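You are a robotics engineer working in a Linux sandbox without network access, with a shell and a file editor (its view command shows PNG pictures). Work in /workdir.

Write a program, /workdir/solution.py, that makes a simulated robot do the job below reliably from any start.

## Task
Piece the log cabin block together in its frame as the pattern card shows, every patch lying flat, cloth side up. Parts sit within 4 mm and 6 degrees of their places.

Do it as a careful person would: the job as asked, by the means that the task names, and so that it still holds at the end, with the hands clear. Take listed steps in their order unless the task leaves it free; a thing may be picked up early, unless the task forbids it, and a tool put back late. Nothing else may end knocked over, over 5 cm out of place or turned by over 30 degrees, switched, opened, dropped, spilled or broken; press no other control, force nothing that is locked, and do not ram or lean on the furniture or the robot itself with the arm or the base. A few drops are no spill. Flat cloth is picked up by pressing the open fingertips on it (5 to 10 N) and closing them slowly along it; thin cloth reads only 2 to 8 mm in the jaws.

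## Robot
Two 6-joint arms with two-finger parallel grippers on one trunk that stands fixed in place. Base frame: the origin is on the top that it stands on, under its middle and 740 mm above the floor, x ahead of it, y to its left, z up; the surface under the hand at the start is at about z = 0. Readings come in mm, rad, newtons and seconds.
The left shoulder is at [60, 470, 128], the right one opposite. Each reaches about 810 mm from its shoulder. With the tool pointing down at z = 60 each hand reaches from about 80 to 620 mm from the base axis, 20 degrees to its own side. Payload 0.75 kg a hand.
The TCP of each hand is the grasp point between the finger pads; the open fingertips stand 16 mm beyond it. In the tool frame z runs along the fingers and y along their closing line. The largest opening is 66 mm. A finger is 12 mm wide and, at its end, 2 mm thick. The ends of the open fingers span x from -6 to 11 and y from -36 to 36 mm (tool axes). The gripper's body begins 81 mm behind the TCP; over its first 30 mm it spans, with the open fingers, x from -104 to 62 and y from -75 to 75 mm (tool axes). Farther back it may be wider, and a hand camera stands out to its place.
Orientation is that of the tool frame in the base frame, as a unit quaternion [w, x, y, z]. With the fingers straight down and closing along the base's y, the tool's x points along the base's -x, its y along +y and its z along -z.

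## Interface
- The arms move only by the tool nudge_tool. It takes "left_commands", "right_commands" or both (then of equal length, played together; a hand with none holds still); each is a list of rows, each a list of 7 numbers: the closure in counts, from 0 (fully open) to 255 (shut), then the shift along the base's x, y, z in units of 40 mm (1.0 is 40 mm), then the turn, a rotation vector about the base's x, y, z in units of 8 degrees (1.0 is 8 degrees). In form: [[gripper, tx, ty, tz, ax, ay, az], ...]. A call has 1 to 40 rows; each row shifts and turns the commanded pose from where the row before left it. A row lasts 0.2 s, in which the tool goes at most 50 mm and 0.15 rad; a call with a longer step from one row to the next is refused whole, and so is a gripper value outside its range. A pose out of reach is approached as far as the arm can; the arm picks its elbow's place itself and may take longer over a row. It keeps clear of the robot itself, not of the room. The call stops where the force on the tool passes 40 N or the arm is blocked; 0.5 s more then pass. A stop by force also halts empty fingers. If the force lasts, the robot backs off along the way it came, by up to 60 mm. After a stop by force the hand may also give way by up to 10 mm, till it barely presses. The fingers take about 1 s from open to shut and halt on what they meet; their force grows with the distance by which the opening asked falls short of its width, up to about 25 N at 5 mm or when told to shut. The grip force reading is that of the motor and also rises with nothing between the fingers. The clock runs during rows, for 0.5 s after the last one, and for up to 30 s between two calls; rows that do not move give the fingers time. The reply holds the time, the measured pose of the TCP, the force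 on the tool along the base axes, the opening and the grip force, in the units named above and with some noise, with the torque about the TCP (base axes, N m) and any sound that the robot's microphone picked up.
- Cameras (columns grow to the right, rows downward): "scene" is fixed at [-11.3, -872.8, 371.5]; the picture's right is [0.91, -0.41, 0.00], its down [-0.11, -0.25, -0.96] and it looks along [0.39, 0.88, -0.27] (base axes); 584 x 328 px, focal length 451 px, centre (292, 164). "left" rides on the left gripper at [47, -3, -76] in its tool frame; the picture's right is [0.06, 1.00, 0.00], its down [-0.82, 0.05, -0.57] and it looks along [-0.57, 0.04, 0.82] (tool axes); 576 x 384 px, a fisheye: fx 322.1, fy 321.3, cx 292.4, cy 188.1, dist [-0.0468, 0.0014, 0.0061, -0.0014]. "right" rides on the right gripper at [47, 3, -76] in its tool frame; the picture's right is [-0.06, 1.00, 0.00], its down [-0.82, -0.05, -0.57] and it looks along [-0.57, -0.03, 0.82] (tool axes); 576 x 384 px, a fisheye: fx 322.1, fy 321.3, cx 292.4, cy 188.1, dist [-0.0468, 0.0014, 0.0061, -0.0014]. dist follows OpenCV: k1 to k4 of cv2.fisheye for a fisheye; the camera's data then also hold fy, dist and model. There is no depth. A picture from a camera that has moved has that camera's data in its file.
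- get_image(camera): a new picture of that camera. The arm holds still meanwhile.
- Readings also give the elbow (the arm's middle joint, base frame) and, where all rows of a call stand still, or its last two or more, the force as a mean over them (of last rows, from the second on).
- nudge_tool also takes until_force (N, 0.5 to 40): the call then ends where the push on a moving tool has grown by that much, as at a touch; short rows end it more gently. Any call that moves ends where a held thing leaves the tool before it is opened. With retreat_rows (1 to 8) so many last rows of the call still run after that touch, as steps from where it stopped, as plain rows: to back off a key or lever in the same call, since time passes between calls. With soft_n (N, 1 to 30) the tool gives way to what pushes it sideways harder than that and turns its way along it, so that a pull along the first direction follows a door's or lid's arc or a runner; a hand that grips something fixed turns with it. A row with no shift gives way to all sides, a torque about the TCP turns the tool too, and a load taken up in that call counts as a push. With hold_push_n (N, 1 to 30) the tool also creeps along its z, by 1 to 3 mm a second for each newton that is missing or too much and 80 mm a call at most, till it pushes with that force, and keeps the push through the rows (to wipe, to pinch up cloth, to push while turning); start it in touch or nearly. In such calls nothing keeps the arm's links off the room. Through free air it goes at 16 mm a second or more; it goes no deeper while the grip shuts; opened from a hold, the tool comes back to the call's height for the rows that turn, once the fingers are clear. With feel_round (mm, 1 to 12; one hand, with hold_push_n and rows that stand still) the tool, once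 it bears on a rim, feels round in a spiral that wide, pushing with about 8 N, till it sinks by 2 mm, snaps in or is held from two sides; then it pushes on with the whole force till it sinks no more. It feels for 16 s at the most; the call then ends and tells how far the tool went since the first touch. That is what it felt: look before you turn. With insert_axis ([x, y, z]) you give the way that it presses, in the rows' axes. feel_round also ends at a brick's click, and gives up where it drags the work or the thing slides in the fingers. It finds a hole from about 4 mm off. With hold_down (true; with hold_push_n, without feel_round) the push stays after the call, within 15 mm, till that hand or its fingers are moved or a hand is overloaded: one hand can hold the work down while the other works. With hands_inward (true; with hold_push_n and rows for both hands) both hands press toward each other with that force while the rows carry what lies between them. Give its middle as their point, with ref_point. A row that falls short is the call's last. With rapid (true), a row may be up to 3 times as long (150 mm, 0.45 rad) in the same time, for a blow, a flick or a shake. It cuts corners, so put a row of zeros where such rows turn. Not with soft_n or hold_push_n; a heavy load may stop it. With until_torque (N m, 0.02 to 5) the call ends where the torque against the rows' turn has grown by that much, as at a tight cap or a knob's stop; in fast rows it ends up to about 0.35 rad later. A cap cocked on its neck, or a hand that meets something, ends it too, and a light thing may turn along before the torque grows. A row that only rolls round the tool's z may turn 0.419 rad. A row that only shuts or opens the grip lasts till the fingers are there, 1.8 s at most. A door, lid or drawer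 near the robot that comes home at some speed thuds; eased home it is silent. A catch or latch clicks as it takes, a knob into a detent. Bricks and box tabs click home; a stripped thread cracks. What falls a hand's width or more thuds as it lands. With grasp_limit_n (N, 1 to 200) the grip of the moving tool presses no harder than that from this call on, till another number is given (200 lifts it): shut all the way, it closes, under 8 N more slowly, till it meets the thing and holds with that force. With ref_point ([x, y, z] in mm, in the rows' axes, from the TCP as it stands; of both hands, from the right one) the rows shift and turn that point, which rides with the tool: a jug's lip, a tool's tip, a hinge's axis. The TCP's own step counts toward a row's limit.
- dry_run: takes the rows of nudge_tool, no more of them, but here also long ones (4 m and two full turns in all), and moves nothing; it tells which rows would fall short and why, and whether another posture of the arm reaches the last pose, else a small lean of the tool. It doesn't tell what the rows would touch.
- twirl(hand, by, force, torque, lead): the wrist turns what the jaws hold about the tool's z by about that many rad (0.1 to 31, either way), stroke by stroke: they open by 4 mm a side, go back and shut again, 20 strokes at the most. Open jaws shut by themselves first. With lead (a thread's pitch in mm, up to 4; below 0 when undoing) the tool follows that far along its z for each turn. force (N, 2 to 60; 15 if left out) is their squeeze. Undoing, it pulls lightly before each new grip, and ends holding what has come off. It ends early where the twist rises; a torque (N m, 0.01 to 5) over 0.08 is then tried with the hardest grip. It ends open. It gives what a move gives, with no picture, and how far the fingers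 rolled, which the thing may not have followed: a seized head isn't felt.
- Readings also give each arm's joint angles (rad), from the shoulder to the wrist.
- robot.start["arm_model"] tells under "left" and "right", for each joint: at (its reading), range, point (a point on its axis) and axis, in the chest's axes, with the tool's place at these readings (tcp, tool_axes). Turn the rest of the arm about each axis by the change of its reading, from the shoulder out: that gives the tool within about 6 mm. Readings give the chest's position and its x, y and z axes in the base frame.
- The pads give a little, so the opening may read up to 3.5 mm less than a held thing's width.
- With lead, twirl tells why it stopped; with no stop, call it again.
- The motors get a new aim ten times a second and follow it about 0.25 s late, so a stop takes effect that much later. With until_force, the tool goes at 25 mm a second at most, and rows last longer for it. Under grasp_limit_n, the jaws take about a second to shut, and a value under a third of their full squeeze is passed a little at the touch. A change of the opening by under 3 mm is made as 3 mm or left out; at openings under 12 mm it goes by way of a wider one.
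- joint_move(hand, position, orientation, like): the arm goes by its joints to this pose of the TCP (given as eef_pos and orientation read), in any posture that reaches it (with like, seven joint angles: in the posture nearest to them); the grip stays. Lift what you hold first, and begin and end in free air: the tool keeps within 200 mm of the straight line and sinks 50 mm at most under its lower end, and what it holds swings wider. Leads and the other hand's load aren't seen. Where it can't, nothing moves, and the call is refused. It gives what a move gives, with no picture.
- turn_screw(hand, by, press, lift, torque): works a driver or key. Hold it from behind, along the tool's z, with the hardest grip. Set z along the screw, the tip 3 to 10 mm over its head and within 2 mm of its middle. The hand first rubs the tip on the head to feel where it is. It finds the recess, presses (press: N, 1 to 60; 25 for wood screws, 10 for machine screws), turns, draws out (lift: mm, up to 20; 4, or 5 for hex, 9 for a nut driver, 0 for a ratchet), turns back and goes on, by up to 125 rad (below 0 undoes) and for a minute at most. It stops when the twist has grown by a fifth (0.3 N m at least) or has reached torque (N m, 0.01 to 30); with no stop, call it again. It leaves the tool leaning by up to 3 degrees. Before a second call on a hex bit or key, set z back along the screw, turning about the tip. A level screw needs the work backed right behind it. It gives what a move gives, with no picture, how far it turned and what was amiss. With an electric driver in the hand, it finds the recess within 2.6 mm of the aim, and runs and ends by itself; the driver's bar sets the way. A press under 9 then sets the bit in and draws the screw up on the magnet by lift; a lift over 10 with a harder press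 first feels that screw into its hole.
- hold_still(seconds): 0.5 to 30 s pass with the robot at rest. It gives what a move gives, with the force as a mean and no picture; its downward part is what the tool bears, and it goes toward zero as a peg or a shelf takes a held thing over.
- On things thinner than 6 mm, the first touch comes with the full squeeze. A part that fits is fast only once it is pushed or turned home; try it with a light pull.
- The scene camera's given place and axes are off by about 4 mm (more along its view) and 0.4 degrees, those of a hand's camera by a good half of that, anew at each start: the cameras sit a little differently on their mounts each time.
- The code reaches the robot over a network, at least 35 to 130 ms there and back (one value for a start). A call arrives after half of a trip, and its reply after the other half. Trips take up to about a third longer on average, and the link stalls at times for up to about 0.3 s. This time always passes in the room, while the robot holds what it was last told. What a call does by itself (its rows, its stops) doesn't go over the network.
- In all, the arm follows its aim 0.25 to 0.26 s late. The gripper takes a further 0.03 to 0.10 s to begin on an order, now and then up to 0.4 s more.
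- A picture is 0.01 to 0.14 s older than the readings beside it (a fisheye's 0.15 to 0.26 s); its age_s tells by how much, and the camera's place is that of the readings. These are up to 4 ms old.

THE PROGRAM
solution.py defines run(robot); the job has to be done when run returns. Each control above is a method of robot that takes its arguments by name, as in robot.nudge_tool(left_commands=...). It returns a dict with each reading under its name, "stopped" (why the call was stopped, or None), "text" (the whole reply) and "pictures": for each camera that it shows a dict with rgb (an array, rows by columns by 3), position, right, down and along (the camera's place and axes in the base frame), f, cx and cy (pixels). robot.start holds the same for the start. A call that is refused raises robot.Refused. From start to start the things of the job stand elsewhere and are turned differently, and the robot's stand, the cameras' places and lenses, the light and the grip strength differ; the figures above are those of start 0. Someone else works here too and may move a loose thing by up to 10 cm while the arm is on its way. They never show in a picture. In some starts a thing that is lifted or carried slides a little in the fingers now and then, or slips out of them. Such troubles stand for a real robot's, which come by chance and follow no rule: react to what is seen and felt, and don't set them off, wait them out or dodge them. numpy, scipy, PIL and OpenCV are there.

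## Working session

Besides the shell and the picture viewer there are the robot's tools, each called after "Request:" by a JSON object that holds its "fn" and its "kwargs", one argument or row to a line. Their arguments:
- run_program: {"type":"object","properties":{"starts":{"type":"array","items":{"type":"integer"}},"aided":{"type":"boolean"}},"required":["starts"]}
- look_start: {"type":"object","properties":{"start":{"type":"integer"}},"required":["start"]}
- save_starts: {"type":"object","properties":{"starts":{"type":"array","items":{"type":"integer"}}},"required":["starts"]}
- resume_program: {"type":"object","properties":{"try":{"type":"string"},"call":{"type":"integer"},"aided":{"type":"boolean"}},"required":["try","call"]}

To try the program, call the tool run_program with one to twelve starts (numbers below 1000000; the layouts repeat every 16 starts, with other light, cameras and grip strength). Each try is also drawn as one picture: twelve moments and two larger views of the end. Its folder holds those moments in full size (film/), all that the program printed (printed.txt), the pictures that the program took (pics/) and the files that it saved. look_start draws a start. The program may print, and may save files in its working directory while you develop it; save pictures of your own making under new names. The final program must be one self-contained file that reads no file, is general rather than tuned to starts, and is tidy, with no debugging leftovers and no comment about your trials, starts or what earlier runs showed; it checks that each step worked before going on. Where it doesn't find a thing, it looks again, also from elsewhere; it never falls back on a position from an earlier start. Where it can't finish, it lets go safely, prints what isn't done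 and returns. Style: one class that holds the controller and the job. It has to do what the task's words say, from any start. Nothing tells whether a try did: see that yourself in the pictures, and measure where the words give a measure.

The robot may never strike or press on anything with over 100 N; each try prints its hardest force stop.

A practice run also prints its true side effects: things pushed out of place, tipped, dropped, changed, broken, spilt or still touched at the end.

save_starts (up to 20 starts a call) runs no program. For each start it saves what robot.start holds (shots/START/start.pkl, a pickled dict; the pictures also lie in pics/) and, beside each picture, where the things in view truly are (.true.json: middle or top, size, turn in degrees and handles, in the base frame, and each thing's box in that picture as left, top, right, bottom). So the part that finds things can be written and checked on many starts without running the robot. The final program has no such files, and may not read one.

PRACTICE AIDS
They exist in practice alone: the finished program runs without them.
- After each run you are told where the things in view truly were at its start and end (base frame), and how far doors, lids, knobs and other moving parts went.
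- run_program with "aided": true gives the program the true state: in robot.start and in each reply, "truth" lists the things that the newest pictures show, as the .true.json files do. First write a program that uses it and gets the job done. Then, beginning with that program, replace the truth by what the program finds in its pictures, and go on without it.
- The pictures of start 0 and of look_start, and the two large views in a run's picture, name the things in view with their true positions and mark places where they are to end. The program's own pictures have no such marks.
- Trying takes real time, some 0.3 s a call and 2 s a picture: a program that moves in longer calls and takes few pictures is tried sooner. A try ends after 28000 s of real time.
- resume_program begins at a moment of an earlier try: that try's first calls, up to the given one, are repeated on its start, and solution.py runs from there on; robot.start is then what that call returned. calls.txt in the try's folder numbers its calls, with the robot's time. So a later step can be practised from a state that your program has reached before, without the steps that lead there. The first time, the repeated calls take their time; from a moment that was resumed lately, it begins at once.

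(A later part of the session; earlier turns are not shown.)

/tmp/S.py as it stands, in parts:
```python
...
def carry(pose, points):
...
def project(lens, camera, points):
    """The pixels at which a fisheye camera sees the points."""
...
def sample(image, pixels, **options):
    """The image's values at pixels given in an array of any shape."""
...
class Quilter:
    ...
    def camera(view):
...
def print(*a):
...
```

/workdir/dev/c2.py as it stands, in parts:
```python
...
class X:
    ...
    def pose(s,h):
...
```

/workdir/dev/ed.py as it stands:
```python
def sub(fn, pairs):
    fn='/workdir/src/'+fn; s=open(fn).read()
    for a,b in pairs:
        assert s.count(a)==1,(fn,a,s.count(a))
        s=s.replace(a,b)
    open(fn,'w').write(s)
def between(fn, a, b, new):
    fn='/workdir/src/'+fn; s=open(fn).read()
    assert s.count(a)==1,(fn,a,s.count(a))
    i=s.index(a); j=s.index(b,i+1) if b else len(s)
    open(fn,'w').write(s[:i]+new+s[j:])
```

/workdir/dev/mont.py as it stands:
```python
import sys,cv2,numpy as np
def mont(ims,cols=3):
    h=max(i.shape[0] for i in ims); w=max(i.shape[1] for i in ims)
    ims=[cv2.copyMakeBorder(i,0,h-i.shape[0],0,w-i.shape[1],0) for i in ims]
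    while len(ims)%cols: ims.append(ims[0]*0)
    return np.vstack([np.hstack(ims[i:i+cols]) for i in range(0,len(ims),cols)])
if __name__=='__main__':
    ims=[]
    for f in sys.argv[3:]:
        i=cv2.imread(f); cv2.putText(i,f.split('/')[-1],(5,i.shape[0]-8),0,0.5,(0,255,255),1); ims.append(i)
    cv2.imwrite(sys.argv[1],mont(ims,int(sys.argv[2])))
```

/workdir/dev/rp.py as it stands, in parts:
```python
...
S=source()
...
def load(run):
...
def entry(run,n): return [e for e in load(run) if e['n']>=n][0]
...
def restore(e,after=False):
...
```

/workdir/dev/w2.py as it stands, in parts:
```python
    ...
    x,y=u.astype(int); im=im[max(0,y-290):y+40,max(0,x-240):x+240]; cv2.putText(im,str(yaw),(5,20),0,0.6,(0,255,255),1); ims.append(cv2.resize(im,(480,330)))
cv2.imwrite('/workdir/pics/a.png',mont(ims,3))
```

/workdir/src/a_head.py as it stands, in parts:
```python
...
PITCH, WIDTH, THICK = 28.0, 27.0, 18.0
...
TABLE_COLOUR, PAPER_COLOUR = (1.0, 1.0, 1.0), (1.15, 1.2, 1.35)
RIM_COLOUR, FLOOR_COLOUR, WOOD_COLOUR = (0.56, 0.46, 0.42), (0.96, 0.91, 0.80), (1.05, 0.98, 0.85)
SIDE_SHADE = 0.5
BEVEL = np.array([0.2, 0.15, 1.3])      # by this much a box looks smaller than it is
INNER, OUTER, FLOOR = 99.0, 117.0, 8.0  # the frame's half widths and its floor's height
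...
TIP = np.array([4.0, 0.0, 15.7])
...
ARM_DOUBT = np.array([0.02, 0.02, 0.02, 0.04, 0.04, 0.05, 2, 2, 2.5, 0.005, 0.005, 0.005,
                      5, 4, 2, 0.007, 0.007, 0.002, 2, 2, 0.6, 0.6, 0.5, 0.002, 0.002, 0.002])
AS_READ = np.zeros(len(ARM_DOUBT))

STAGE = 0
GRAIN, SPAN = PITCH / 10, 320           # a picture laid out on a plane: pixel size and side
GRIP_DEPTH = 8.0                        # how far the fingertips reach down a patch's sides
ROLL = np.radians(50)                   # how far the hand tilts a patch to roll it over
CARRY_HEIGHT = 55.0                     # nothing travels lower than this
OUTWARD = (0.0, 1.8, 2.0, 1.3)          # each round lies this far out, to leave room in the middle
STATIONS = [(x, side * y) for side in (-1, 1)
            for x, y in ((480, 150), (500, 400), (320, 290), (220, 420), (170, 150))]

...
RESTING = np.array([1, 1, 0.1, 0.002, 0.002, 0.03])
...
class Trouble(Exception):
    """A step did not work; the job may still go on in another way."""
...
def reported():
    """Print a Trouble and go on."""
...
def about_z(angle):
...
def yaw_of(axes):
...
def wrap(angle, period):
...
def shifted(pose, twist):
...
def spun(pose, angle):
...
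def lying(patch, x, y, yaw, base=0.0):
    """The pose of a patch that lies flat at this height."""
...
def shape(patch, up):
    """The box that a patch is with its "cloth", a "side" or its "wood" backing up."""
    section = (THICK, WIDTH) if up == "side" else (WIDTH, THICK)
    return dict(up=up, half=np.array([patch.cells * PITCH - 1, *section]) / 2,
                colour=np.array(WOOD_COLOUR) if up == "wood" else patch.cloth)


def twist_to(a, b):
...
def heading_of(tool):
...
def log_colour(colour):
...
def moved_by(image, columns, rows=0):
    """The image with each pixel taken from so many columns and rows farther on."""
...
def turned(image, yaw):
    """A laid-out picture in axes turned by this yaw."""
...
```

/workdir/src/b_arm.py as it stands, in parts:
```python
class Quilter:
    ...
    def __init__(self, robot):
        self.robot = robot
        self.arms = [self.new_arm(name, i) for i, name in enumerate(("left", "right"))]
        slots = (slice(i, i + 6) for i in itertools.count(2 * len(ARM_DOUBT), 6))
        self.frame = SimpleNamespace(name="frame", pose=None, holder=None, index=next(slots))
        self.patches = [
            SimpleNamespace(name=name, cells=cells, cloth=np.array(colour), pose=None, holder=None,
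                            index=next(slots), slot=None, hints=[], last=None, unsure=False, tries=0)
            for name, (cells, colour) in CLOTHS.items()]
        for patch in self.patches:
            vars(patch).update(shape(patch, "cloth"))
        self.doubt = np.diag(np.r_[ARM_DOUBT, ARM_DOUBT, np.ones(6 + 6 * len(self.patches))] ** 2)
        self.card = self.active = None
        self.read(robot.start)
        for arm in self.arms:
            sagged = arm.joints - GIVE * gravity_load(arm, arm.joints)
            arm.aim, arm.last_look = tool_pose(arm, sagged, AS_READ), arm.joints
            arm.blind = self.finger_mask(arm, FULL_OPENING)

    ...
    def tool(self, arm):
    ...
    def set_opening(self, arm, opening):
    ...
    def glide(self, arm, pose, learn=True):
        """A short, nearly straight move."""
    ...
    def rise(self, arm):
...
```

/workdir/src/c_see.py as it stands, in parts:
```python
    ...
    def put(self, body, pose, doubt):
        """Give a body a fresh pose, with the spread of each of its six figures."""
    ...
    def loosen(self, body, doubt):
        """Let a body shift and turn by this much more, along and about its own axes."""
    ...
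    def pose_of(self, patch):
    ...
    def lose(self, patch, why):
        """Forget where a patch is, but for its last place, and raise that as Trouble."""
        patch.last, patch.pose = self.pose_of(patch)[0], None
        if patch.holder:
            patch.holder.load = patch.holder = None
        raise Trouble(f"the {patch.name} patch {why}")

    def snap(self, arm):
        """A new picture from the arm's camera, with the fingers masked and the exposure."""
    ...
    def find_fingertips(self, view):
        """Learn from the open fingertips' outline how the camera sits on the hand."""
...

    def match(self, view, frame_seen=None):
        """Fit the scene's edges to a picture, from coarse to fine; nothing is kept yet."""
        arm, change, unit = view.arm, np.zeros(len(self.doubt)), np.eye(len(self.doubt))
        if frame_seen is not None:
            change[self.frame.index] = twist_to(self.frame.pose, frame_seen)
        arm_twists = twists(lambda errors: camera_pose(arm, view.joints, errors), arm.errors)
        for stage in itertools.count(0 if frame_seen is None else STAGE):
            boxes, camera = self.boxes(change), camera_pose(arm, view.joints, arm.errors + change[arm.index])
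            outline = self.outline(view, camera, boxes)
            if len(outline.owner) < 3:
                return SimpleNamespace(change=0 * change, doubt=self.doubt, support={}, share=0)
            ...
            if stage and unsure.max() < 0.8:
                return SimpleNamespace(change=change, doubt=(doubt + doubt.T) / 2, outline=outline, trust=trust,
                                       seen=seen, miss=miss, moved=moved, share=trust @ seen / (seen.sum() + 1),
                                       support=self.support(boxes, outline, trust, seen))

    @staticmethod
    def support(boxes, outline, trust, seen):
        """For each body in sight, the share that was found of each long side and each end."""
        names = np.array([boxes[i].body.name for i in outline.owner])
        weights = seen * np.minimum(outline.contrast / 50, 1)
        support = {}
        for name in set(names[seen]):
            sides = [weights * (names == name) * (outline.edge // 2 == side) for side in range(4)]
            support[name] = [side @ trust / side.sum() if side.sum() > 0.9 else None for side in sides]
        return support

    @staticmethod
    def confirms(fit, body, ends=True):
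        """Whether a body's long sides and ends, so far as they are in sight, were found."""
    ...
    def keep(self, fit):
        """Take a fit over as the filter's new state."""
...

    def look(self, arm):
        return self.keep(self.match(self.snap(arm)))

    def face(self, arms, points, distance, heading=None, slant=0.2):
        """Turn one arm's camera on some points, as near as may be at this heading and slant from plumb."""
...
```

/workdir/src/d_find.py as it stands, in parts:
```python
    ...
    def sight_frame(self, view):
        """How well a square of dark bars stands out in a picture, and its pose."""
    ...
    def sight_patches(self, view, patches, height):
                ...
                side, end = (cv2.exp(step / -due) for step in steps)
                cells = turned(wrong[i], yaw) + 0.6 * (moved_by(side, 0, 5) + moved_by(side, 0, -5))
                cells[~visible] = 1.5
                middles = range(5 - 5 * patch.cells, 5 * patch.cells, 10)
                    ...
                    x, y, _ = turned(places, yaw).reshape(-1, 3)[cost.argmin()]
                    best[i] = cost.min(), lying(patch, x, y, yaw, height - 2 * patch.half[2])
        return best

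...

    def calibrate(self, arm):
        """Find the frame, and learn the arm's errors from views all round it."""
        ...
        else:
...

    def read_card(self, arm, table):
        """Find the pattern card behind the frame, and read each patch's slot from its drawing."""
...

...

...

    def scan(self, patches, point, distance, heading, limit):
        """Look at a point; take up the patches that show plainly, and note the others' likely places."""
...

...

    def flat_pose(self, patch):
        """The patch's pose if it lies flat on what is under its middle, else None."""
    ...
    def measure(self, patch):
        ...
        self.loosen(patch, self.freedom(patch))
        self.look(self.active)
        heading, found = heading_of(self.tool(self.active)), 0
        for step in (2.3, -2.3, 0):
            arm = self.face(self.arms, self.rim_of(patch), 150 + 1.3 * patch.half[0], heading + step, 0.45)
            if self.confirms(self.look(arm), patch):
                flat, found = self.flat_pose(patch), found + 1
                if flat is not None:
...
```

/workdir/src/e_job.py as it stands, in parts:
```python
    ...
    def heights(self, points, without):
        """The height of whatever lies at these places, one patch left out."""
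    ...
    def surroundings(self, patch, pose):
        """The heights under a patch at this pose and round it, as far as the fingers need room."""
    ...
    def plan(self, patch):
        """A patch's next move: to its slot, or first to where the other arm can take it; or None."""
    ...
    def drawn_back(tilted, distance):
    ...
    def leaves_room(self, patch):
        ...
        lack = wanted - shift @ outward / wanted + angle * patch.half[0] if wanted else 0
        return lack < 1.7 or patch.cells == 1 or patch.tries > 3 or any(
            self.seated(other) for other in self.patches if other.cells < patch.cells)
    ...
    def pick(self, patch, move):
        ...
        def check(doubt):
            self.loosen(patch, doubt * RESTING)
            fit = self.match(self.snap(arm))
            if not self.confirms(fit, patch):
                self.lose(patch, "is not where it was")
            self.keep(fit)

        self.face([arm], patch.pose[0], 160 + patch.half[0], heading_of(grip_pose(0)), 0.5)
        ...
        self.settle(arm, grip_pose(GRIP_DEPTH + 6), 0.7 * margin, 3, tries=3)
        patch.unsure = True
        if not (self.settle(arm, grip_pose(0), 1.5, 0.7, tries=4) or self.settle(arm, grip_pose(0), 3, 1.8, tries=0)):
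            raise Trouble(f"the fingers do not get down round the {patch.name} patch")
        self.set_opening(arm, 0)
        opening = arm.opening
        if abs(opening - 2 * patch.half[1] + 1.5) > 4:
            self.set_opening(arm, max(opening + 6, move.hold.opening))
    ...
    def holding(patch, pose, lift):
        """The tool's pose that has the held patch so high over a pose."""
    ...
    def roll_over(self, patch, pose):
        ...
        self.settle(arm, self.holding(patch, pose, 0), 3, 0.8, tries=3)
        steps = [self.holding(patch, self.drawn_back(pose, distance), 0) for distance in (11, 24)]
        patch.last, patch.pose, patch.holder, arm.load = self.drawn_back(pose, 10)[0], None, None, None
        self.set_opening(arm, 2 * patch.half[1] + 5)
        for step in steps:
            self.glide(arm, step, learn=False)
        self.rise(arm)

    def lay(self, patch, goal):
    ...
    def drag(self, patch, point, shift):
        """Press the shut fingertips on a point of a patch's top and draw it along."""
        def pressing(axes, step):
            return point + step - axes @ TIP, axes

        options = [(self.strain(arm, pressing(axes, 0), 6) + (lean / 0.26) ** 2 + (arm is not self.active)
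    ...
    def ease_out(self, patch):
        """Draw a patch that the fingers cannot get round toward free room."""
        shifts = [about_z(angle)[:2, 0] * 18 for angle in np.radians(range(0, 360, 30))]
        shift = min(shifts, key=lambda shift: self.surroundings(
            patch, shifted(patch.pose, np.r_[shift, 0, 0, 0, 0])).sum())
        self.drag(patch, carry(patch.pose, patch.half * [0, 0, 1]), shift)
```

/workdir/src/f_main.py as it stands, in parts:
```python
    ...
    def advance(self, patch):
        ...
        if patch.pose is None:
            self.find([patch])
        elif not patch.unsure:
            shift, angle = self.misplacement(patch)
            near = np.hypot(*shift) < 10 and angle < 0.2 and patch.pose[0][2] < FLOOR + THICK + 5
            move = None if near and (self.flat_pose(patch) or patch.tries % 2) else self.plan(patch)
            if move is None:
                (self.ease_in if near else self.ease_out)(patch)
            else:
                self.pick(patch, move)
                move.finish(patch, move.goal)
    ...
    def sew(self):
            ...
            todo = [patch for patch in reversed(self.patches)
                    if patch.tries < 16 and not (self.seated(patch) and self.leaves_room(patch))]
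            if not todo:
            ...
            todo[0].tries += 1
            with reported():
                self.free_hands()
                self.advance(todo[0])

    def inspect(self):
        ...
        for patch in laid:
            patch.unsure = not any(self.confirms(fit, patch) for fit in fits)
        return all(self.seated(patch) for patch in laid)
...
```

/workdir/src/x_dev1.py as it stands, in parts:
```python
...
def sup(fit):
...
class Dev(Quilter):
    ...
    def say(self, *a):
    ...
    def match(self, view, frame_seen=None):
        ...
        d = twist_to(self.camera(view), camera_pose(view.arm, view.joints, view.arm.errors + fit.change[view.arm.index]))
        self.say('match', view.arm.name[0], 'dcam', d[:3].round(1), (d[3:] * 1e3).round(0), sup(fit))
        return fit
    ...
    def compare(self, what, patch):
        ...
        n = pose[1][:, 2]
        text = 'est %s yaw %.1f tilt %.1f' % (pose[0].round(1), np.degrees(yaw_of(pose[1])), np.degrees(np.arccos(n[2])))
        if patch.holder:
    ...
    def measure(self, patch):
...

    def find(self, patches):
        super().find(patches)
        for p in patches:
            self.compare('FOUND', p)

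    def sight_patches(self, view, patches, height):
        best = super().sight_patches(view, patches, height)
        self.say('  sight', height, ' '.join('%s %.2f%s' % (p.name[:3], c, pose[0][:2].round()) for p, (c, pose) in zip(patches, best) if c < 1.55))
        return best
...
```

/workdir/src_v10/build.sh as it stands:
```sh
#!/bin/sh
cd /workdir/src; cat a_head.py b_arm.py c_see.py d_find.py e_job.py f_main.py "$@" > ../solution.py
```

```bash
cd /workdir; grep -h "ROLLED" runs/01[12]*/say.txt | awk '{print}' | sed -E "s/'name': '[a-z ]*', //; s/'size.*'yaw'//; s/, 'foot.*//" | head -0; for r in 012_start5 012_start1 012_start6 011_start4; do echo $r; grep -h "ROLLED" runs/$r/say.txt | sed -E "s/'name': '[a-z ]*', //; s/'size.*'yaw'//; s/, 'foot.*//; s/\{'centre'://" | grep -v "tilt': 0"; done
```

```text
012_start5
[390 #192] ROLLED red wood  [243.0, 263.0, 14.0], : 136.0, 'tilt': 90
[453 #224] ROLLED black side  [234.0, 246.0, 14.0], : -52.0, 'tilt': 90
[526 #259] ROLLED black wood  [230.0, 249.0, 9.0], : -56.0, 'tilt': 180
[572 #283] ROLLED black side  [233.0, 248.0, 14.0], : -59.0, 'tilt': 90
[688 #340] ROLLED white wood  [296.0, -177.0, 14.0], : 0.0, 'tilt': 90
[745 #369] ROLLED white side  [291.0, -184.0, 9.0], : 58.0, 'tilt': 180
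[791 #394] ROLLED white cloth  [294.0, -195.0, 9.0], : 0.0, 'tilt': 180
012_start1
[214 #107] ROLLED cream side  [234.0, -509.0, 14.0], : 149.0, 'tilt': 90
[287 #140] ROLLED cream cloth  [239.0, -506.0, 13.0], : 146.0, 'tilt': 157
012_start6
[630 #321] ROLLED pink wood  [343.0, 372.0, 14.0], : 31.0, 'tilt': 90
[705 #355] ROLLED pink side  [338.0, 379.0, 13.0], : -29.0, 'tilt': 155
[754 #382] ROLLED pink cloth  [333.0, 386.0, 9.0], : 33.0, 'tilt': 180
011_start4
[55 #35] ROLLED orange est [ 331.  -431.    15.4] yaw 54.6 tilt 45.6 held [ 4.2 -0.1 15.6] | true [333.0, -435.0, 15.0] 54.0 tilt 46 err [-2.   4.   0.4]
[70 #49] ROLLED orange est [ 330.9 -429.5   15.4] yaw 55.0 tilt 55.4 held [ 4.2 -0.1 15.6] | true [333.0, -433.0, 15.0] 54.0 tilt 55 err [-2.1  3.5  0.4]
```

```bash
cd /workdir/dev; cat > w5.py <<'EOF'
from rp import *
# crops round a patch's true place: run:name:n,n,...
ims=[]
for a in sys.argv[1:]:
    run,name,ns=a.split(':')
    for n in map(int,ns.split(',')):
        e=entry(run,n); q,v=restore(e); t=e['truth'][name]
        off=q.frame.pose[0]-np.r_[e['truth']['block']['centre'][:2],0]
        u=S.project(v.lens,q.camera(v),np.array(t['centre'])+off); d=np.linalg.norm(q.camera(v)[0]-t['centre']); r=int(np.clip(322*(t['size'][0]/2+30)/d,40,190))
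        im=cv2.copyMakeBorder(v.lens['rgb'][...,::-1],300,300,300,300,0); x,y=np.clip(u,0,[575,383]).astype(int)+300
        im=cv2.resize(im[y-r:y+r,x-r:x+r],(290,290),interpolation=cv2.INTER_CUBIC); cv2.putText(im,f"{run} {e['n']} {name} {t['tilt']} d{d:.0f}",(3,14),0,0.45,(255,0,0),1); ims.append(im)
cv2.imwrite('/workdir/pics/a.png',mont(ims,5))
EOF
python3 w5.py 12.5:red:190,194,197 12.5:black:222,226,257,261,263 12.5:white:338,342,367,371 12.1:cream:105,109 10.0:brown:80
```

```text
(no output)
```

View /workdir/pics/a.png

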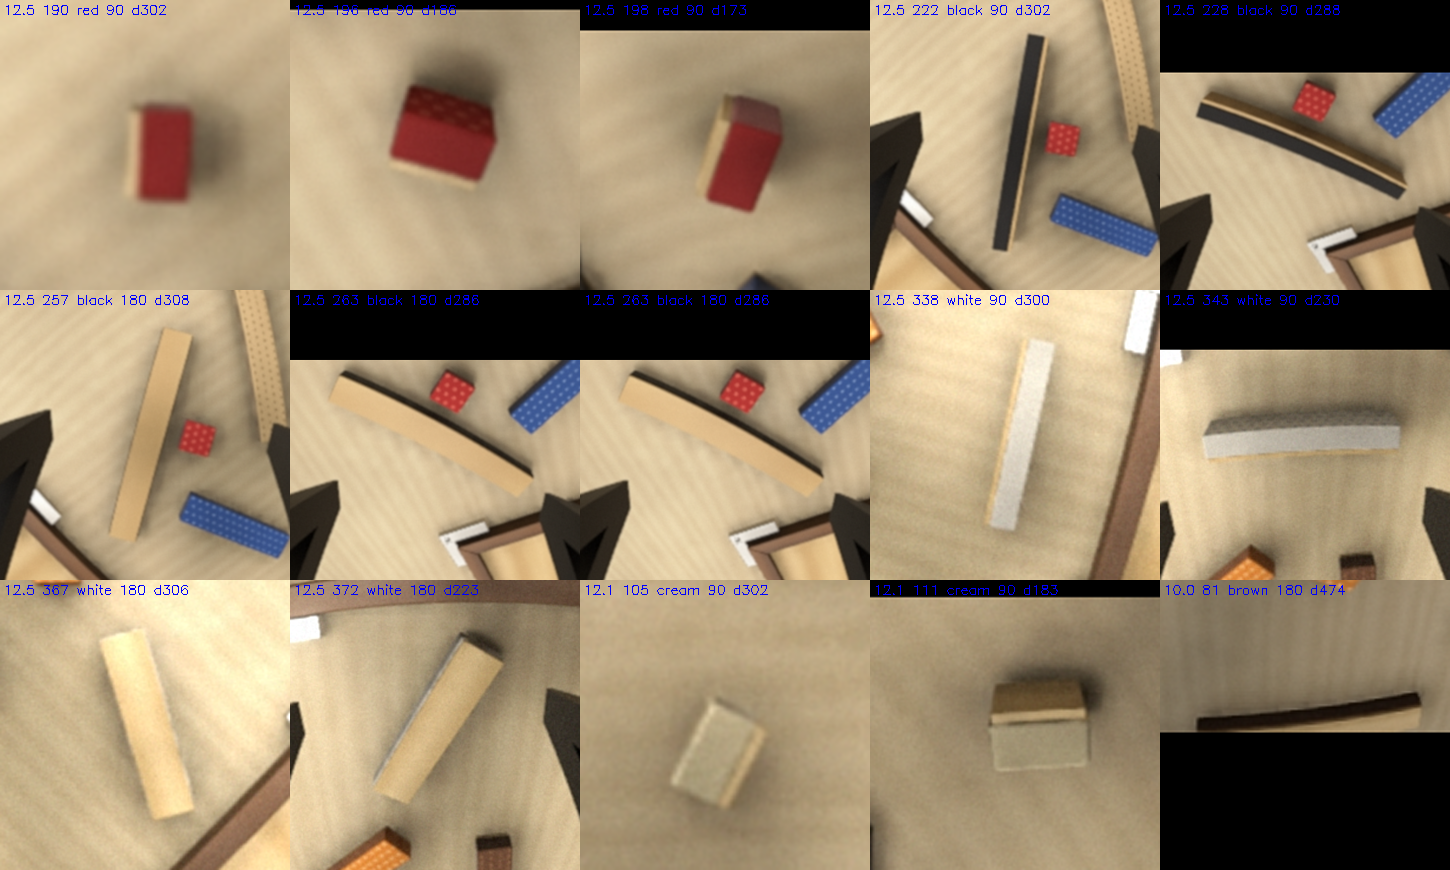

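```bash
cd /workdir/dev; cat > w6.py <<'EOF'
from rp import *
import os,itertools
from multiprocessing import Pool
runs=[os.path.basename(os.path.dirname(f)) for f in sorted(glob.glob('/workdir/runs/01[0-3]*/log.pkl'))]
def job(run):
    out=[]
    for e in load(run):
        if 'after' not in e or e['state']['card'] is None: continue
        q,v=restore(e,True); cam=q.camera(v)
        for p in q.patches:
            t=e['truth'].get(p.name)
            if p.pose is None or p.holder or not t: continue
            d=np.linalg.norm(cam[0]-p.pose[0]); off=q.frame.pose[0]-np.r_[e['truth']['block']['centre'][:2],0]
            if d>330 or np.linalg.norm(p.pose[0]-off-t['centre'])>9: continue
            hx,hy=(p.half[:2]-(2,2)).astype(int)
            g=np.dstack([*np.meshgrid(np.arange(-hx,hx+1.),np.arange(-hy,hy+1.)),np.full((2*hy+1,2*hx+1),p.half[2]-1.3)])
            u=S.project(v.lens,cam,S.carry(p.pose,g)); hid=S.sample(v.hidden,u,borderValue=1)>0
            if hid.mean()>0.5: continue
            out.append((run,e['n'],p.name,t['tilt'],p.up,d,S.sample(v.image,u).astype(np.float16),hid,v.table))
    return out
if __name__=='__main__':
    with Pool(2) as p: R=sum(p.map(job,runs),[])
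    pickle.dump(R,open('/tmp/tops.pkl','wb')); print(len(R))
EOF
OMP_NUM_THREADS=1 OPENBLAS_NUM_THREADS=1 python3 w6.py; cat > w7.py <<'EOF'
import pickle,numpy as np,cv2,collections
R=pickle.load(open('/tmp/tops.pkl','rb'))
def tex(im,hid):
    L=np.log(im.astype(np.float32)+10).mean(-1)[2:-2]; hid=hid[2:-2]
    a=cv2.GaussianBlur(L,(0,0),0.9); b=a-cv2.blur(a,(9,1))
    ok=cv2.dilate(hid.astype(np.uint8),np.ones((3,11),np.uint8))==0; ok[:,:3]=ok[:,-3:]=False
    return np.quantile(np.abs(b[ok]),0.7)*100 if ok.sum()>100 else np.nan
G=collections.defaultdict(list)
for run,n,name,tilt,up,d,im,hid,table in R:
    t=tex(im,hid)
    if np.isfinite(t): G[(name,up,int(round(tilt/90)),d>250)].append(t)
for k in sorted(G):
    if k[1]!='cloth' or k[2] or k[0] in('beige','cream','white','yellow','pink','orange'): print(k,len(G[k]),np.quantile(G[k],[0,.03,.1,.5,.9,1]).round(2))
W=[np.median(im[~hid].astype(float),0)/table for run,n,name,tilt,up,d,im,hid,table in R if up=='wood' and tilt==180]; print('wood',np.quantile(W,[.1,.5,.9],axis=0).round(2),len(W))
W=[np.mean(im[~hid].astype(float),0)/table for run,n,name,tilt,up,d,im,hid,table in R if name=='beige']; print('beige',np.quantile(W,[.1,.5,.9],axis=0).round(2))
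for nm in ('red','black','white','cream','pink'):
  for u in ('side','cloth'):
    W=[np.mean(im[4:-4][~hid[4:-4]].astype(float),0)/table for run,n,name,tilt,up,d,im,hid,table in R if name==nm and up==u and (~hid[4:-4]).any()]; print(nm,u,np.median(W,0).round(2),end=' ')
  print()
EOF
python3 w7.py
```

```text
4263
('beige', 'cloth', 0, np.False_) 213 [0.84 1.27 1.45 1.78 2.39 2.8 ]
('beige', 'cloth', 0, np.True_) 87 [0.21 0.43 0.68 1.41 1.84 2.49]
('beige', 'cloth', 1, np.True_) 3 [0.6  0.61 0.62 0.68 0.7  0.7 ]
('black', 'side', 1, np.False_) 5 [0.31 0.31 0.33 0.42 0.53 0.58]
('black', 'side', 1, np.True_) 7 [0.37 0.38 0.39 0.42 0.47 0.49]
('black', 'wood', 2, np.False_) 1 [0.38 0.38 0.38 0.38 0.38 0.38]
('black', 'wood', 2, np.True_) 3 [0.16 0.16 0.17 0.18 0.19 0.19]
('cream', 'cloth', 0, np.False_) 155 [ 0.41  1.1   1.34  1.76  2.35 14.57]
('cream', 'cloth', 0, np.True_) 174 [0.22 0.6  0.96 1.45 1.79 8.38]
('cream', 'side', 1, np.False_) 7 [0.33 0.35 0.37 0.45 0.56 0.57]
('cream', 'side', 1, np.True_) 1 [0.52 0.52 0.52 0.52 0.52 0.52]
('cream', 'wood', 2, np.False_) 3 [0.36 0.36 0.38 0.46 0.51 0.53]
('cream', 'wood', 2, np.True_) 1 [2.52 2.52 2.52 2.52 2.52 2.52]
('orange', 'cloth', 0, np.False_) 210 [2.89 3.84 4.36 5.31 6.38 6.94]
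('orange', 'cloth', 0, np.True_) 86 [ 1.49  1.6   2.4   3.82  4.86 11.5 ]
('pink', 'cloth', 0, np.False_) 226 [0.78 1.03 1.14 1.34 1.55 1.82]
('pink', 'cloth', 0, np.True_) 63 [0.16 0.38 0.77 1.15 1.45 2.91]
('pink', 'side', 1, np.False_) 5 [0.23 0.23 0.23 0.26 0.37 0.42]
('pink', 'side', 1, np.True_) 1 [0.21 0.21 0.21 0.21 0.21 0.21]
('pink', 'wood', 2, np.False_) 5 [0.15 0.15 0.16 0.17 0.39 0.52]
('pink', 'wood', 2, np.True_) 1 [0.15 0.15 0.15 0.15 0.15 0.15]
('red', 'side', 1, np.False_) 3 [0.35 0.36 0.38 0.49 0.66 0.7 ]
('red', 'side', 1, np.True_) 1 [0.49 0.49 0.49 0.49 0.49 0.49]
('white', 'cloth', 0, np.False_) 243 [0.24 0.93 1.76 2.18 2.52 3.06]
('white', 'cloth', 0, np.True_) 104 [0.15 0.18 0.78 1.58 1.88 2.1 ]
('white', 'side', 1, np.False_) 5 [0.43 0.43 0.44 0.47 0.53 0.55]
('white', 'side', 1, np.True_) 1 [0.42 0.42 0.42 0.42 0.42 0.42]
('white', 'wood', 2, np.False_) 5 [0.34 0.35 0.36 0.4  0.44 0.45]
('white', 'wood', 2, np.True_) 2 [0.37 0.37 0.37 0.37 0.37 0.37]
('yellow', 'cloth', 0, np.False_) 146 [1.28 2.19 2.37 2.73 3.35 3.93]
('yellow', 'cloth', 0, np.True_) 91 [0.48 0.74 1.07 1.87 2.37 2.66]
wood [[0.94 0.89 0.76]
 [1.04 0.98 0.89]
 [1.11 1.07 1.  ]] 13
beige [[0.9  0.84 0.76]
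 [1.05 1.   0.91]
 [1.22 1.18 1.1 ]]
red side [0.66 0.23 0.28] red cloth [0.98 0.38 0.44] 
black side [0.27 0.29 0.35] black cloth [0.38 0.4  0.49] 
white side [0.94 1.01 1.17] white cloth [1.18 1.29 1.54] 
cream side [0.93 0.95 0.96] cream cloth [1.28 1.36 1.39] 
pink side [0.94 0.64 0.88] pink cloth [1.22 0.92 1.23] 
```

```bash
cd /workdir/dev; cat > w3.py <<'EOF'
from ed import *
sub('a_head.py',[('STAGE = 0\n',''),
('(1.05, 0.98, 0.85)','(1.05, 0.98, 0.87)'),
('ROLL = np.radians(50)','ROLL = np.radians(52)'),
('''    return dict(up=up, half=np.array([patch.cells * PITCH - 1, *section]) / 2,
                colour=np.array(WOOD_COLOUR) if up == "wood" else patch.cloth)
''','''    colours = {"cloth": patch.cloth, "side": 0.73 * patch.cloth, "wood": np.array(WOOD_COLOUR)}
    return dict(up=up, half=np.array([patch.cells * PITCH - 1, *section]) / 2, colour=colours[up])
''')])
sub('b_arm.py',[('slot=None, hints=[], last=None, unsure=False, tries=0)','slot=None, hints=[], roll_axis=np.zeros(3), unsure=False,\n                            tries=0, drags=0)')])
sub('c_see.py',[('''        patch.last, patch.pose = self.pose_of(patch)[0], None
''','''        patch.hints, patch.pose = [(0, self.pose_of(patch)[0])], None
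'''),
('''    def match(self, view, frame_seen=None):
''','''    def match(self, view, frame_guess=None):
'''),
('''        if frame_seen is not None:
            change[self.frame.index] = twist_to(self.frame.pose, frame_seen)
''','''        if frame_guess is not None:
            change[self.frame.index] = frame_guess
'''),
('itertools.count(0 if frame_seen is None else STAGE)','itertools.count(0 if frame_guess is None else 1)'),
('''                return SimpleNamespace(change=change, doubt=(doubt + doubt.T) / 2, outline=outline, trust=trust,
                                       seen=seen, miss=miss, moved=moved, share=trust @ seen / (seen.sum() + 1),
                                       support=self.support(boxes, outline, trust, seen))

    @staticmethod
    def support(boxes, outline, trust, seen):
''','''                weights = seen * np.minimum(outline.contrast / 50, 1)
                return SimpleNamespace(change=change, doubt=(doubt + doubt.T) / 2, view=view,
                                       outline=outline, trust=trust, seen=seen, miss=miss, moved=moved,  # DEV
                                       share=trust @ weights / (weights.sum() + 0.5),
                                       support=self.support(boxes, outline, trust, weights))

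    @staticmethod
    def support(boxes, outline, trust, weights):
'''),
('''        weights = seen * np.minimum(outline.contrast / 50, 1)
        support = {}
        for name in set(names[seen]):
''','''        support = {}
        for name in set(names[weights > 0]):
'''),
('''    def look(self, arm):
        return self.keep(self.match(self.snap(arm)))
''','''    def look(self, arm, patch=None, share=0.4):
        """Learn from a new picture and give its fit, if this share of its edges and the patch are found."""
        fit = self.match(self.snap(arm))
        return self.keep(fit) if fit.share > share and (patch is None or self.confirms(fit, patch)) else None

    def print_belies(self, view, patch):
        """Whether the print on a patch's top, or the lack of it, shows another face to be up."""
        along, across = (patch.half[:2] - (2, 4)).astype(int)
        top = np.dstack(np.meshgrid(range(-along, along + 1), range(-across, across + 1), patch.half[2] - BEVEL[2]))
        pixels = project(view.lens, self.camera(view), carry(patch.pose, top))
        colours = sample(view.image, pixels)
        spoilt = sample(view.hidden, pixels, borderValue=1) | (colours[..., 1] > 245)
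        clear = cv2.dilate(spoilt, np.ones((3, 11), np.uint8), borderValue=1) == 0
        if clear.sum() < 80:
            return False
        light = cv2.GaussianBlur(log_colour(colours).mean(-1), (0, 0), 0.9)
        ripple = np.quantile(np.abs(light - cv2.blur(light, (9, 1)))[clear], 0.7)
        return ripple < 0.007 if patch.up == "cloth" else ripple > 0.01
''')])
sub('d_find.py',[('''                cells = turned(wrong[i], yaw) + 0.6 * (moved_by(side, 0, 5) + moved_by(side, 0, -5))
''','''                flank = round(patch.half[1] / GRAIN)
                cells = turned(wrong[i], yaw) + 0.6 * (moved_by(side, 0, flank) + moved_by(side, 0, -flank))
'''),
('lying(patch, x, y, yaw, height - 2 * patch.half[2])','lying(patch, x, y, yaw, max(0, height - 2 * patch.half[2]))')])
between('d_find.py','    def calibrate(self, arm):','    def read_card','''    def find_frame(self, arm):
        for heading, (x, y) in itertools.product((-1.0, 0.7), ((350, 0), (350, 140), (350, -140), (220, 0))):
            score, pose = self.sight_frame(self.snap(self.face([arm], np.array([x, y, 0]), 380, heading, 0.3)))
            if score > 0.55:
                return self.put(self.frame, pose, (40, 40, 0.1, 0.001, 0.001, 0.2))
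        raise Trouble("the frame is not found")

    def calibrate(self, arm):
        """Learn the arm's errors from views all round the frame; returns the table's colour in its camera."""
        side, is_first = np.sign(arm.shoulder[1]), self.frame.pose is None
        for start in (-1.0, -0.3, -1.7, 1.2):
            arm.errors = AS_READ.copy()
            self.doubt[arm.index] = self.doubt[:, arm.index] = 0
            self.doubt[arm.index, arm.index] = np.diag(ARM_DOUBT ** 2)
            if is_first:
                self.find_frame(arm)
            view = self.snap(self.face([arm], self.frame.pose[0], 380, side * start, 0.3))
            if self.find_fingertips(view):
                guess = twist_to(self.frame.pose, self.sight_frame(view)[1])
                guess[5] = wrap(guess[5], np.pi / 2)
                fits = [self.match(view, guess + [x, y, 0, 0, 0, 0]) for x in (0, -14, 14) for y in (0, -14, 14)]
                best = max(fits, key=lambda fit: fit.share)
                if best.share > 0.6:
                    self.keep(best)
                    fits = [self.look(self.face([arm], self.frame.pose[0], 300, side * heading, slant), share=0.65)
                            for heading, slant in ((0.7, 0.3), (-2.6, 0.4), (2.1, 0.0))]
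                    if fits.count(None) < 2:
                        return view.table
        raise Trouble(f"the {arm.name} camera's pictures do not fit the frame")

''')
between('d_find.py','    def scan(self','    def flat_pose','''    def scan(self, point):
        """Look at a point; take up the patches that show plainly, and note the others' likely places."""
        missing = [patch for patch in reversed(self.patches) if patch.pose is None]
        if not missing:
            return
        view = self.snap(self.face(self.arms, point, 380))
        for patch, (cost, pose) in zip(missing, self.sight_patches(view, missing, THICK)):
            patch.hints.append((cost, pose[0]))
            if cost < 0.3 and self.heights(pose[0][None], patch)[0] < THICK / 2:
                self.put(patch, pose, 3 * RESTING)
        fit = self.match(view)
        mistaken = [patch for patch in missing if patch.pose is not None and not self.confirms(fit, patch)]
        for patch in mistaken:
            patch.pose = None
        self.keep(self.match(view) if mistaken else fit)

    def guesses(self, view, patch):
        """For each way up, the likeliest first: how unlike the patch the best place is, that way, and the pose."""
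        shapes = [SimpleNamespace(cells=patch.cells, **shape(patch, up)) for up in ("cloth", "side", "wood")]
        sightings = zip(*(self.sight_patches(view, shapes, base + THICK) for base in (0, FLOOR, 17, FLOOR + THICK)))
        guesses = []
        for form, options in zip(shapes, sightings):
            costs = []
            for cost, pose in options:
                base, under = pose[0][2] - form.half[2], self.heights(pose[0][None], patch)[0]
                afloat = max(0, base - self.surroundings(form, pose).max(), under - base - 3)
                costs.append(cost + 0.03 * afloat)
            guesses.append((min(costs), form.up, options[np.argmin(costs)][1]))
        return sorted(guesses, key=lambda guess: guess[0])

    def identify(self, patch, place, heading):
        """Look closely at what may be a patch, and try each way up that it seems to lie."""
        view = self.snap(self.face(self.arms, place, 200 + patch.half[0], heading))
        for cost, up, pose in self.guesses(view, patch):
            if cost < 1.1 and patch.pose is None:
                vars(patch).update(shape(patch, up))
                self.put(patch, spun(pose, np.pi * (pose[1][:, 0] @ patch.roll_axis < 0)), np.zeros(6))
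                with reported():
                    self.measure(patch)

    def find(self, patch):
        """Search for a patch where it was or seemed to be, then all over the table, and from other sides."""
        hints = [place for _, place in sorted(patch.hints, key=lambda hint: hint[0])[:3]]
        for veer, limit in ((0.0, 0.7), (2.1, 1.5), (-2.1, 1.5)):
            ruled_out = []
            for i, point in enumerate([*hints, *STATIONS]):
                view = self.snap(self.face(self.arms, point, 320 if i < len(hints) else 380, veer or None))
                for cost, _, (place, axes) in self.guesses(view, patch):
                    if cost < (1.5 if i < len(hints) else limit) and all(
                            np.linalg.norm(place - other) > 20 + patch.half[0] / 2 for other in ruled_out):
                        self.identify(patch, place, wrap(yaw_of(axes), np.pi) + veer)
                        if patch.pose is not None:
                            return
                        ruled_out.append(place)
        patch.tries += 6
        raise Trouble(f"the {patch.name} patch is not found")

''')
sub('d_find.py',[('''        self.look(self.active)
        heading, found = heading_of(self.tool(self.active)), 0
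''','''        self.look(self.active, patch)
        heading, found = heading_of(self.tool(self.active)), 0
'''),('''            if self.confirms(self.look(arm), patch):
''','''            fit = self.look(arm, patch)
            if fit and not self.print_belies(fit.view, patch):
''')])
sub('a_head.py',[('''STATIONS = [(x, side * y) for side in (-1, 1)
            for x, y in ((480, 150), (500, 400), (320, 290), (220, 420), (170, 150))]''','''STATIONS = np.array([(x, side * y, THICK) for side in (-1, 1)
                     for x, y in ((480, 150), (500, 400), (320, 290), (220, 420), (170, 150))])''')])
sub('e_job.py',[('''            self.loosen(patch, doubt * RESTING)
            fit = self.match(self.snap(arm))
            if not self.confirms(fit, patch):
                self.lose(patch, "is not where it was")
            self.keep(fit)
''','''            self.loosen(patch, doubt * RESTING)
            if not self.look(arm, patch):
                self.lose(patch, "is not where it was")
'''),
('patch.cells == 1 or patch.tries > 3 or any(','patch.cells == 1 or patch.drags > 1 or any('),
('''        steps = [self.holding(patch, self.drawn_back(pose, distance), 0) for distance in (11, 24)]
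        patch.last, patch.pose, patch.holder, arm.load = self.drawn_back(pose, 10)[0], None, None, None
        self.set_opening(arm, 2 * patch.half[1] + 5)
        for step in steps:
            self.glide(arm, step, learn=False)
        self.rise(arm)
''','''        steps = [self.holding(patch, self.drawn_back(pose, distance), -3) for distance in (0, 11, 24)]
        self.glide(arm, steps[0], learn=False)
        patch.hints, patch.roll_axis = [(0, self.drawn_back(pose, 10)[0])], np.cross([0, 0, 1], pose[1][:, 2])
        patch.pose = patch.holder = arm.load = None
        self.set_opening(arm, 2 * patch.half[1] + 3)
        for step in steps[1:]:
            self.glide(arm, step, learn=False)
        self.rise(arm)
'''),
('''        patch.unsure = True
        start = self.tool(arm)[0]
        for step in ([0, 0, -4], np.r_[shift * (1 + 1 / np.hypot(*shift)), -4]):
            self.glide(arm, pressing(axes, step), learn=False)
        patch.pose = shifted(patch.pose, np.r_[(self.tool(arm)[0] - start)[:2], 0, 0, 0, 0])
''','''        patch.unsure, patch.drags = True, patch.drags + 1
        for step in ([0, 0, -4], np.r_[2 * shift, -4]):
            self.glide(arm, pressing(axes, step), learn=False)
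        patch.pose = shifted(patch.pose, np.r_[0.8 * shift, 0, 0, 0, 0])
'''),
('''        """Press the shut fingertips on a point of a patch's top and draw it along."""
        def pressing(axes, step):
            return point + step - axes @ TIP, axes
''','''        """Press the shut fingertips on a patch's top and draw it along; it follows by about half."""
        def pressing(axes, step):
            return point - np.r_[shift / 2, 0] + step - axes @ TIP, axes
'''),
('''        shifts = [about_z(angle)[:2, 0] * 18 for angle in np.radians(range(0, 360, 30))]
        shift = min(shifts, key=lambda shift: self.surroundings(
            patch, shifted(patch.pose, np.r_[shift, 0, 0, 0, 0])).sum())
        self.drag(patch, carry(patch.pose, patch.half * [0, 0, 1]), shift)''','''        def crowding(shift):
            pose = shifted(patch.pose, np.r_[1.5 * shift, 0, 0, 0, 0])
            far = min(np.linalg.norm(pose[0] - arm.shoulder * [1, 0.7, 0] - [260, 0, 0]) for arm in self.arms)
            return self.surroundings(patch, pose).sum() + far

        shift = min((about_z(angle)[:2, 0] * 12 for angle in np.radians(range(0, 360, 30))), key=crowding)
        self.drag(patch, carry(patch.pose, patch.half * [0, 0, 1]), shift)''')])
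sub('f_main.py',[('''            self.find([patch])
        elif not patch.unsure:
''','''            self.find(patch)
        elif not patch.unsure:
'''),
('''            near = np.hypot(*shift) < 10 and angle < 0.2 and patch.pose[0][2] < FLOOR + THICK + 5
            move = None if near and (self.flat_pose(patch) or patch.tries % 2) else self.plan(patch)
''','''            near = np.hypot(*shift) < 10 and angle < 0.2 and patch.pose[0][2] < FLOOR + THICK + 5
            if patch.up != "cloth":
                near, move = False, self.plan_roll(patch)
            else:
                move = None if near and (self.flat_pose(patch) or patch.tries % 2) else self.plan(patch)
'''),
('patch.tries < 16','patch.tries < 24'),
('patch.unsure = not any(self.confirms(fit, patch) for fit in fits)','patch.unsure = not any(fit and self.confirms(fit, patch) for fit in fits)'),
('''            with reported():
                self.find(self.patches)
''','''            for station in STATIONS:
                with reported():
                    self.scan(station)
            for patch in reversed(self.patches):
                if patch.pose is None:
                    with reported():
                        self.find(patch)
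''')])
sub('x_dev1.py',[('''    def match(self, view, frame_seen=None):
        fit = super().match(view, frame_seen)''','''    def match(self, view, frame_seen=None):
        fit = super().match(view, frame_seen)'''),
("(d[3:] * 1e3).round(0), sup(fit))","(d[3:] * 1e3).round(0), 'sh%.0f' % (100 * fit.share), sup(fit))"),
('''    def find(self, patches):
        super().find(patches)
        for p in patches:
            self.compare('FOUND', p)
''','''    def find(self, patch):
        super().find(patch)
        self.compare('FOUND', patch)

    def guesses(self, view, patch):
        self.quiet = True
        g = super().guesses(view, patch)
        self.quiet = False
        self.say('  guesses', patch.name, ' '.join('%s %.2f%s' % (up, c, pose[0].round()) for c, up, pose in g))
        return g

    quiet = False

    def print_belies(self, view, patch):
        b = super().print_belies(view, patch)
        if b:
            self.say('  BELIED', patch.name, patch.up)
        return b

    def plan_roll(self, patch):
        t = time.process_time()
        move = super().plan_roll(patch)
        self.say('==== ROLL', patch.name, patch.up, move and (move.arm.name, round(move.cost, 1), move.goal[0].round(), np.degrees(yaw_of(move.goal[1])).round()), '%.1fs' % (time.process_time() - t))
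        return move
'''),
('''        self.say('  sight', height,''','''        if not self.quiet: self.say('  sight', height,'''),
("text = 'est %s yaw","text = patch.up + ' est %s yaw")])
EOF
python3 w3.py; cat > w8.py <<'EOF'
from rp import *
import time
S.Dev.say=lambda s,*a:print(*a)
for a in sys.argv[1:]:
    run,name,ns=a.split(':')
    for n in map(int,ns.split(',')):
        e=entry(run,n); q,v=restore(e); p=q.P[name]; p.pose=None; t=e['truth'][name]; t0=time.time()
        g=q.guesses(v,p)
        print(run,e['n'],name,t['centre'],t['tilt'],'|',' '.join('%s %.2f%s' % (up, c, pose[0].round()) for c, up, pose in g),'%.1fs'%(time.time()-t0))
EOF
python3 w8.py 12.5:red:190,192 12.5:black:222,224,257,259,281,283 12.5:white:338,340,367,369,392,394 12.1:cream:105,107,138,140 12.6:pink:319,321,380,382 10.0:brown:79,81,83,85,87 13.8:pink:307 13.6:black:50
```

```text
12.5 190 red [243.0, 263.0, 14.0] 90 | wood 0.34[388.  96.  26.] side 0.85[253. 268.  14.] cloth 1.04[253. 268.   9.] 1.4s
12.5 192 red [243.0, 263.0, 14.0] 90 | wood 0.69[245. 258.   9.] side 1.02[254. 266.  14.] cloth 1.08[254. 266.   9.] 1.4s
12.5 222 black [234.0, 246.0, 14.0] 90 | wood 0.58[377.  30.  26.] side 0.83[239. 245.  14.] cloth 0.90[239. 245.   9.] 1.5s
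12.5 224 black [234.0, 246.0, 14.0] 90 | side 0.76[238. 246.  14.] cloth 0.85[238. 246.   9.] wood 1.03[247. 253.   9.] 1.3s
12.5 257 black [230.0, 249.0, 9.0] 180 | wood 0.43[234. 246.   9.] side 1.53[38. 23. 14.] cloth 1.54[31. 28.  9.] 1.3s
12.5 259 black [230.0, 249.0, 9.0] 180 | wood 0.40[235. 249.   9.] side 1.37[-78.   6.  14.] cloth 1.40[165. 437.  35.] 1.3s
12.5 281 black [233.0, 248.0, 14.0] 90 | wood 0.46[381.  22.  17.] side 0.63[245. 250.  14.] cloth 0.70[245. 250.   9.] 1.2s
12.5 283 black [233.0, 248.0, 14.0] 90 | side 0.69[244. 251.  14.] cloth 0.72[244. 251.   9.] wood 1.00[232. 244.  17.] 1.2s
12.5 338 white [296.0, -177.0, 14.0] 90 | side 0.60[ 299. -175.   14.] wood 0.65[359. -63.  17.] cloth 1.00[ 299. -175.    9.] 1.2s
12.5 340 white [296.0, -177.0, 14.0] 90 | wood 0.56[235.  34.  17.] side 0.69[ 299. -177.   14.] cloth 1.21[ 299. -174.    9.] 1.2s
12.5 367 white [291.0, -184.0, 9.0] 180 | wood 0.51[ 294. -187.    9.] side 0.91[ 526. -122.   14.] cloth 1.28[ 532. -122.    9.] 1.2s
12.5 369 white [291.0, -184.0, 9.0] 180 | wood 0.52[ 294. -185.    9.] side 0.82[ 529. -122.   14.] cloth 1.23[ 532. -122.    9.] 1.2s
12.5 392 white [294.0, -195.0, 9.0] 180 | wood 0.51[ 296. -194.    9.] side 1.05[ 531. -122.   14.] cloth 1.40[ 531. -122.    9.] 1.1s
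12.5 394 white [294.0, -195.0, 9.0] 180 | wood 0.40[ 296. -196.    9.] side 1.16[ 534. -122.   14.] cloth 1.60[ 534. -122.    9.] 1.2s
12.1 105 cream [234.0, -509.0, 14.0] 90 | side 0.17[ 245. -512.   14.] wood 0.27[ 530. -457.   26.] cloth 0.61[ 244. -512.    9.] 1.3s
12.1 107 cream [234.0, -509.0, 14.0] 90 | side 0.09[ 244. -260.   22.] wood 0.20[ 283. -204.   26.] cloth 0.70[ 364. -235.    9.] 1.2s
12.1 138 cream [239.0, -506.0, 13.0] 157 | side 0.19[ 231. -247.   22.] wood 0.38[ 529. -462.   26.] cloth 0.67[  86. -672.    9.] 1.2s
12.1 140 cream [239.0, -506.0, 13.0] 157 | side 0.10[ 244. -260.   22.] wood 0.20[ 288. -204.   26.] cloth 0.70[ 367. -238.    9.] 1.2s
12.6 319 pink [343.0, 372.0, 14.0] 90 | side 0.48[356. 366.  14.] wood 0.51[384.   6.  26.] cloth 0.64[355. 365.   9.] 1.2s
12.6 321 pink [343.0, 372.0, 14.0] 90 | side 0.34[354. 367.  14.] cloth 0.74[353. 370.   9.] wood 0.99[278. 227.  26.] 1.2s
12.6 380 pink [333.0, 386.0, 9.0] 180 | wood 0.52[344. 382.   9.] cloth 1.65[344. 382.   9.] side 1.67[186. 456.  14.] 1.1s
12.6 382 pink [333.0, 386.0, 9.0] 180 | wood 0.49[345. 381.   9.] side 1.49[329. 226.  30.] cloth 1.67[345. 381.   9.] 1.2s
10.0 79 brown [288.0, -364.0, 9.0] 180 | wood 0.34[305. -24.  35.] side 1.22[252. -48.  30.] cloth 1.32[249. -39.  26.] 1.3s
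10.0 81 brown [288.0, -364.0, 9.0] 180 | wood 0.42[310.   6.  35.] side 0.85[ 287. -339.   14.] cloth 1.08[565.  -6.  35.] 1.2s
10.0 83 brown [288.0, -364.0, 9.0] 180 | wood 0.28[ 292. -359.    9.] cloth 1.08[469. -32.  26.] side 1.13[466. -34.  30.] 1.4s
10.0 85 brown [288.0, -364.0, 9.0] 180 | wood 0.74[348. -66.  26.] side 1.09[ 399. -118.   30.] cloth 1.15[ 362. -122.   35.] 1.4s
10.0 87 brown [288.0, -364.0, 9.0] 180 | wood 0.49[ 287. -361.    9.] cloth 4.63[ 651. -177.   35.] side 5.72[ 654. -177.   22.] 1.4s
13.8 307 pink [332.0, 404.0, 9.0] 0 | cloth 0.19[337. 406.   9.] side 0.83[341. 410.  14.] wood 1.07[-42. 363.   9.] 1.4s
13.6 50 black [302.0, 88.0, 9.0] 0 | cloth 0.07[310.  84.   9.] side 0.52[310.  90.  14.] wood 0.83[349.   2.  26.] 1.4s
```

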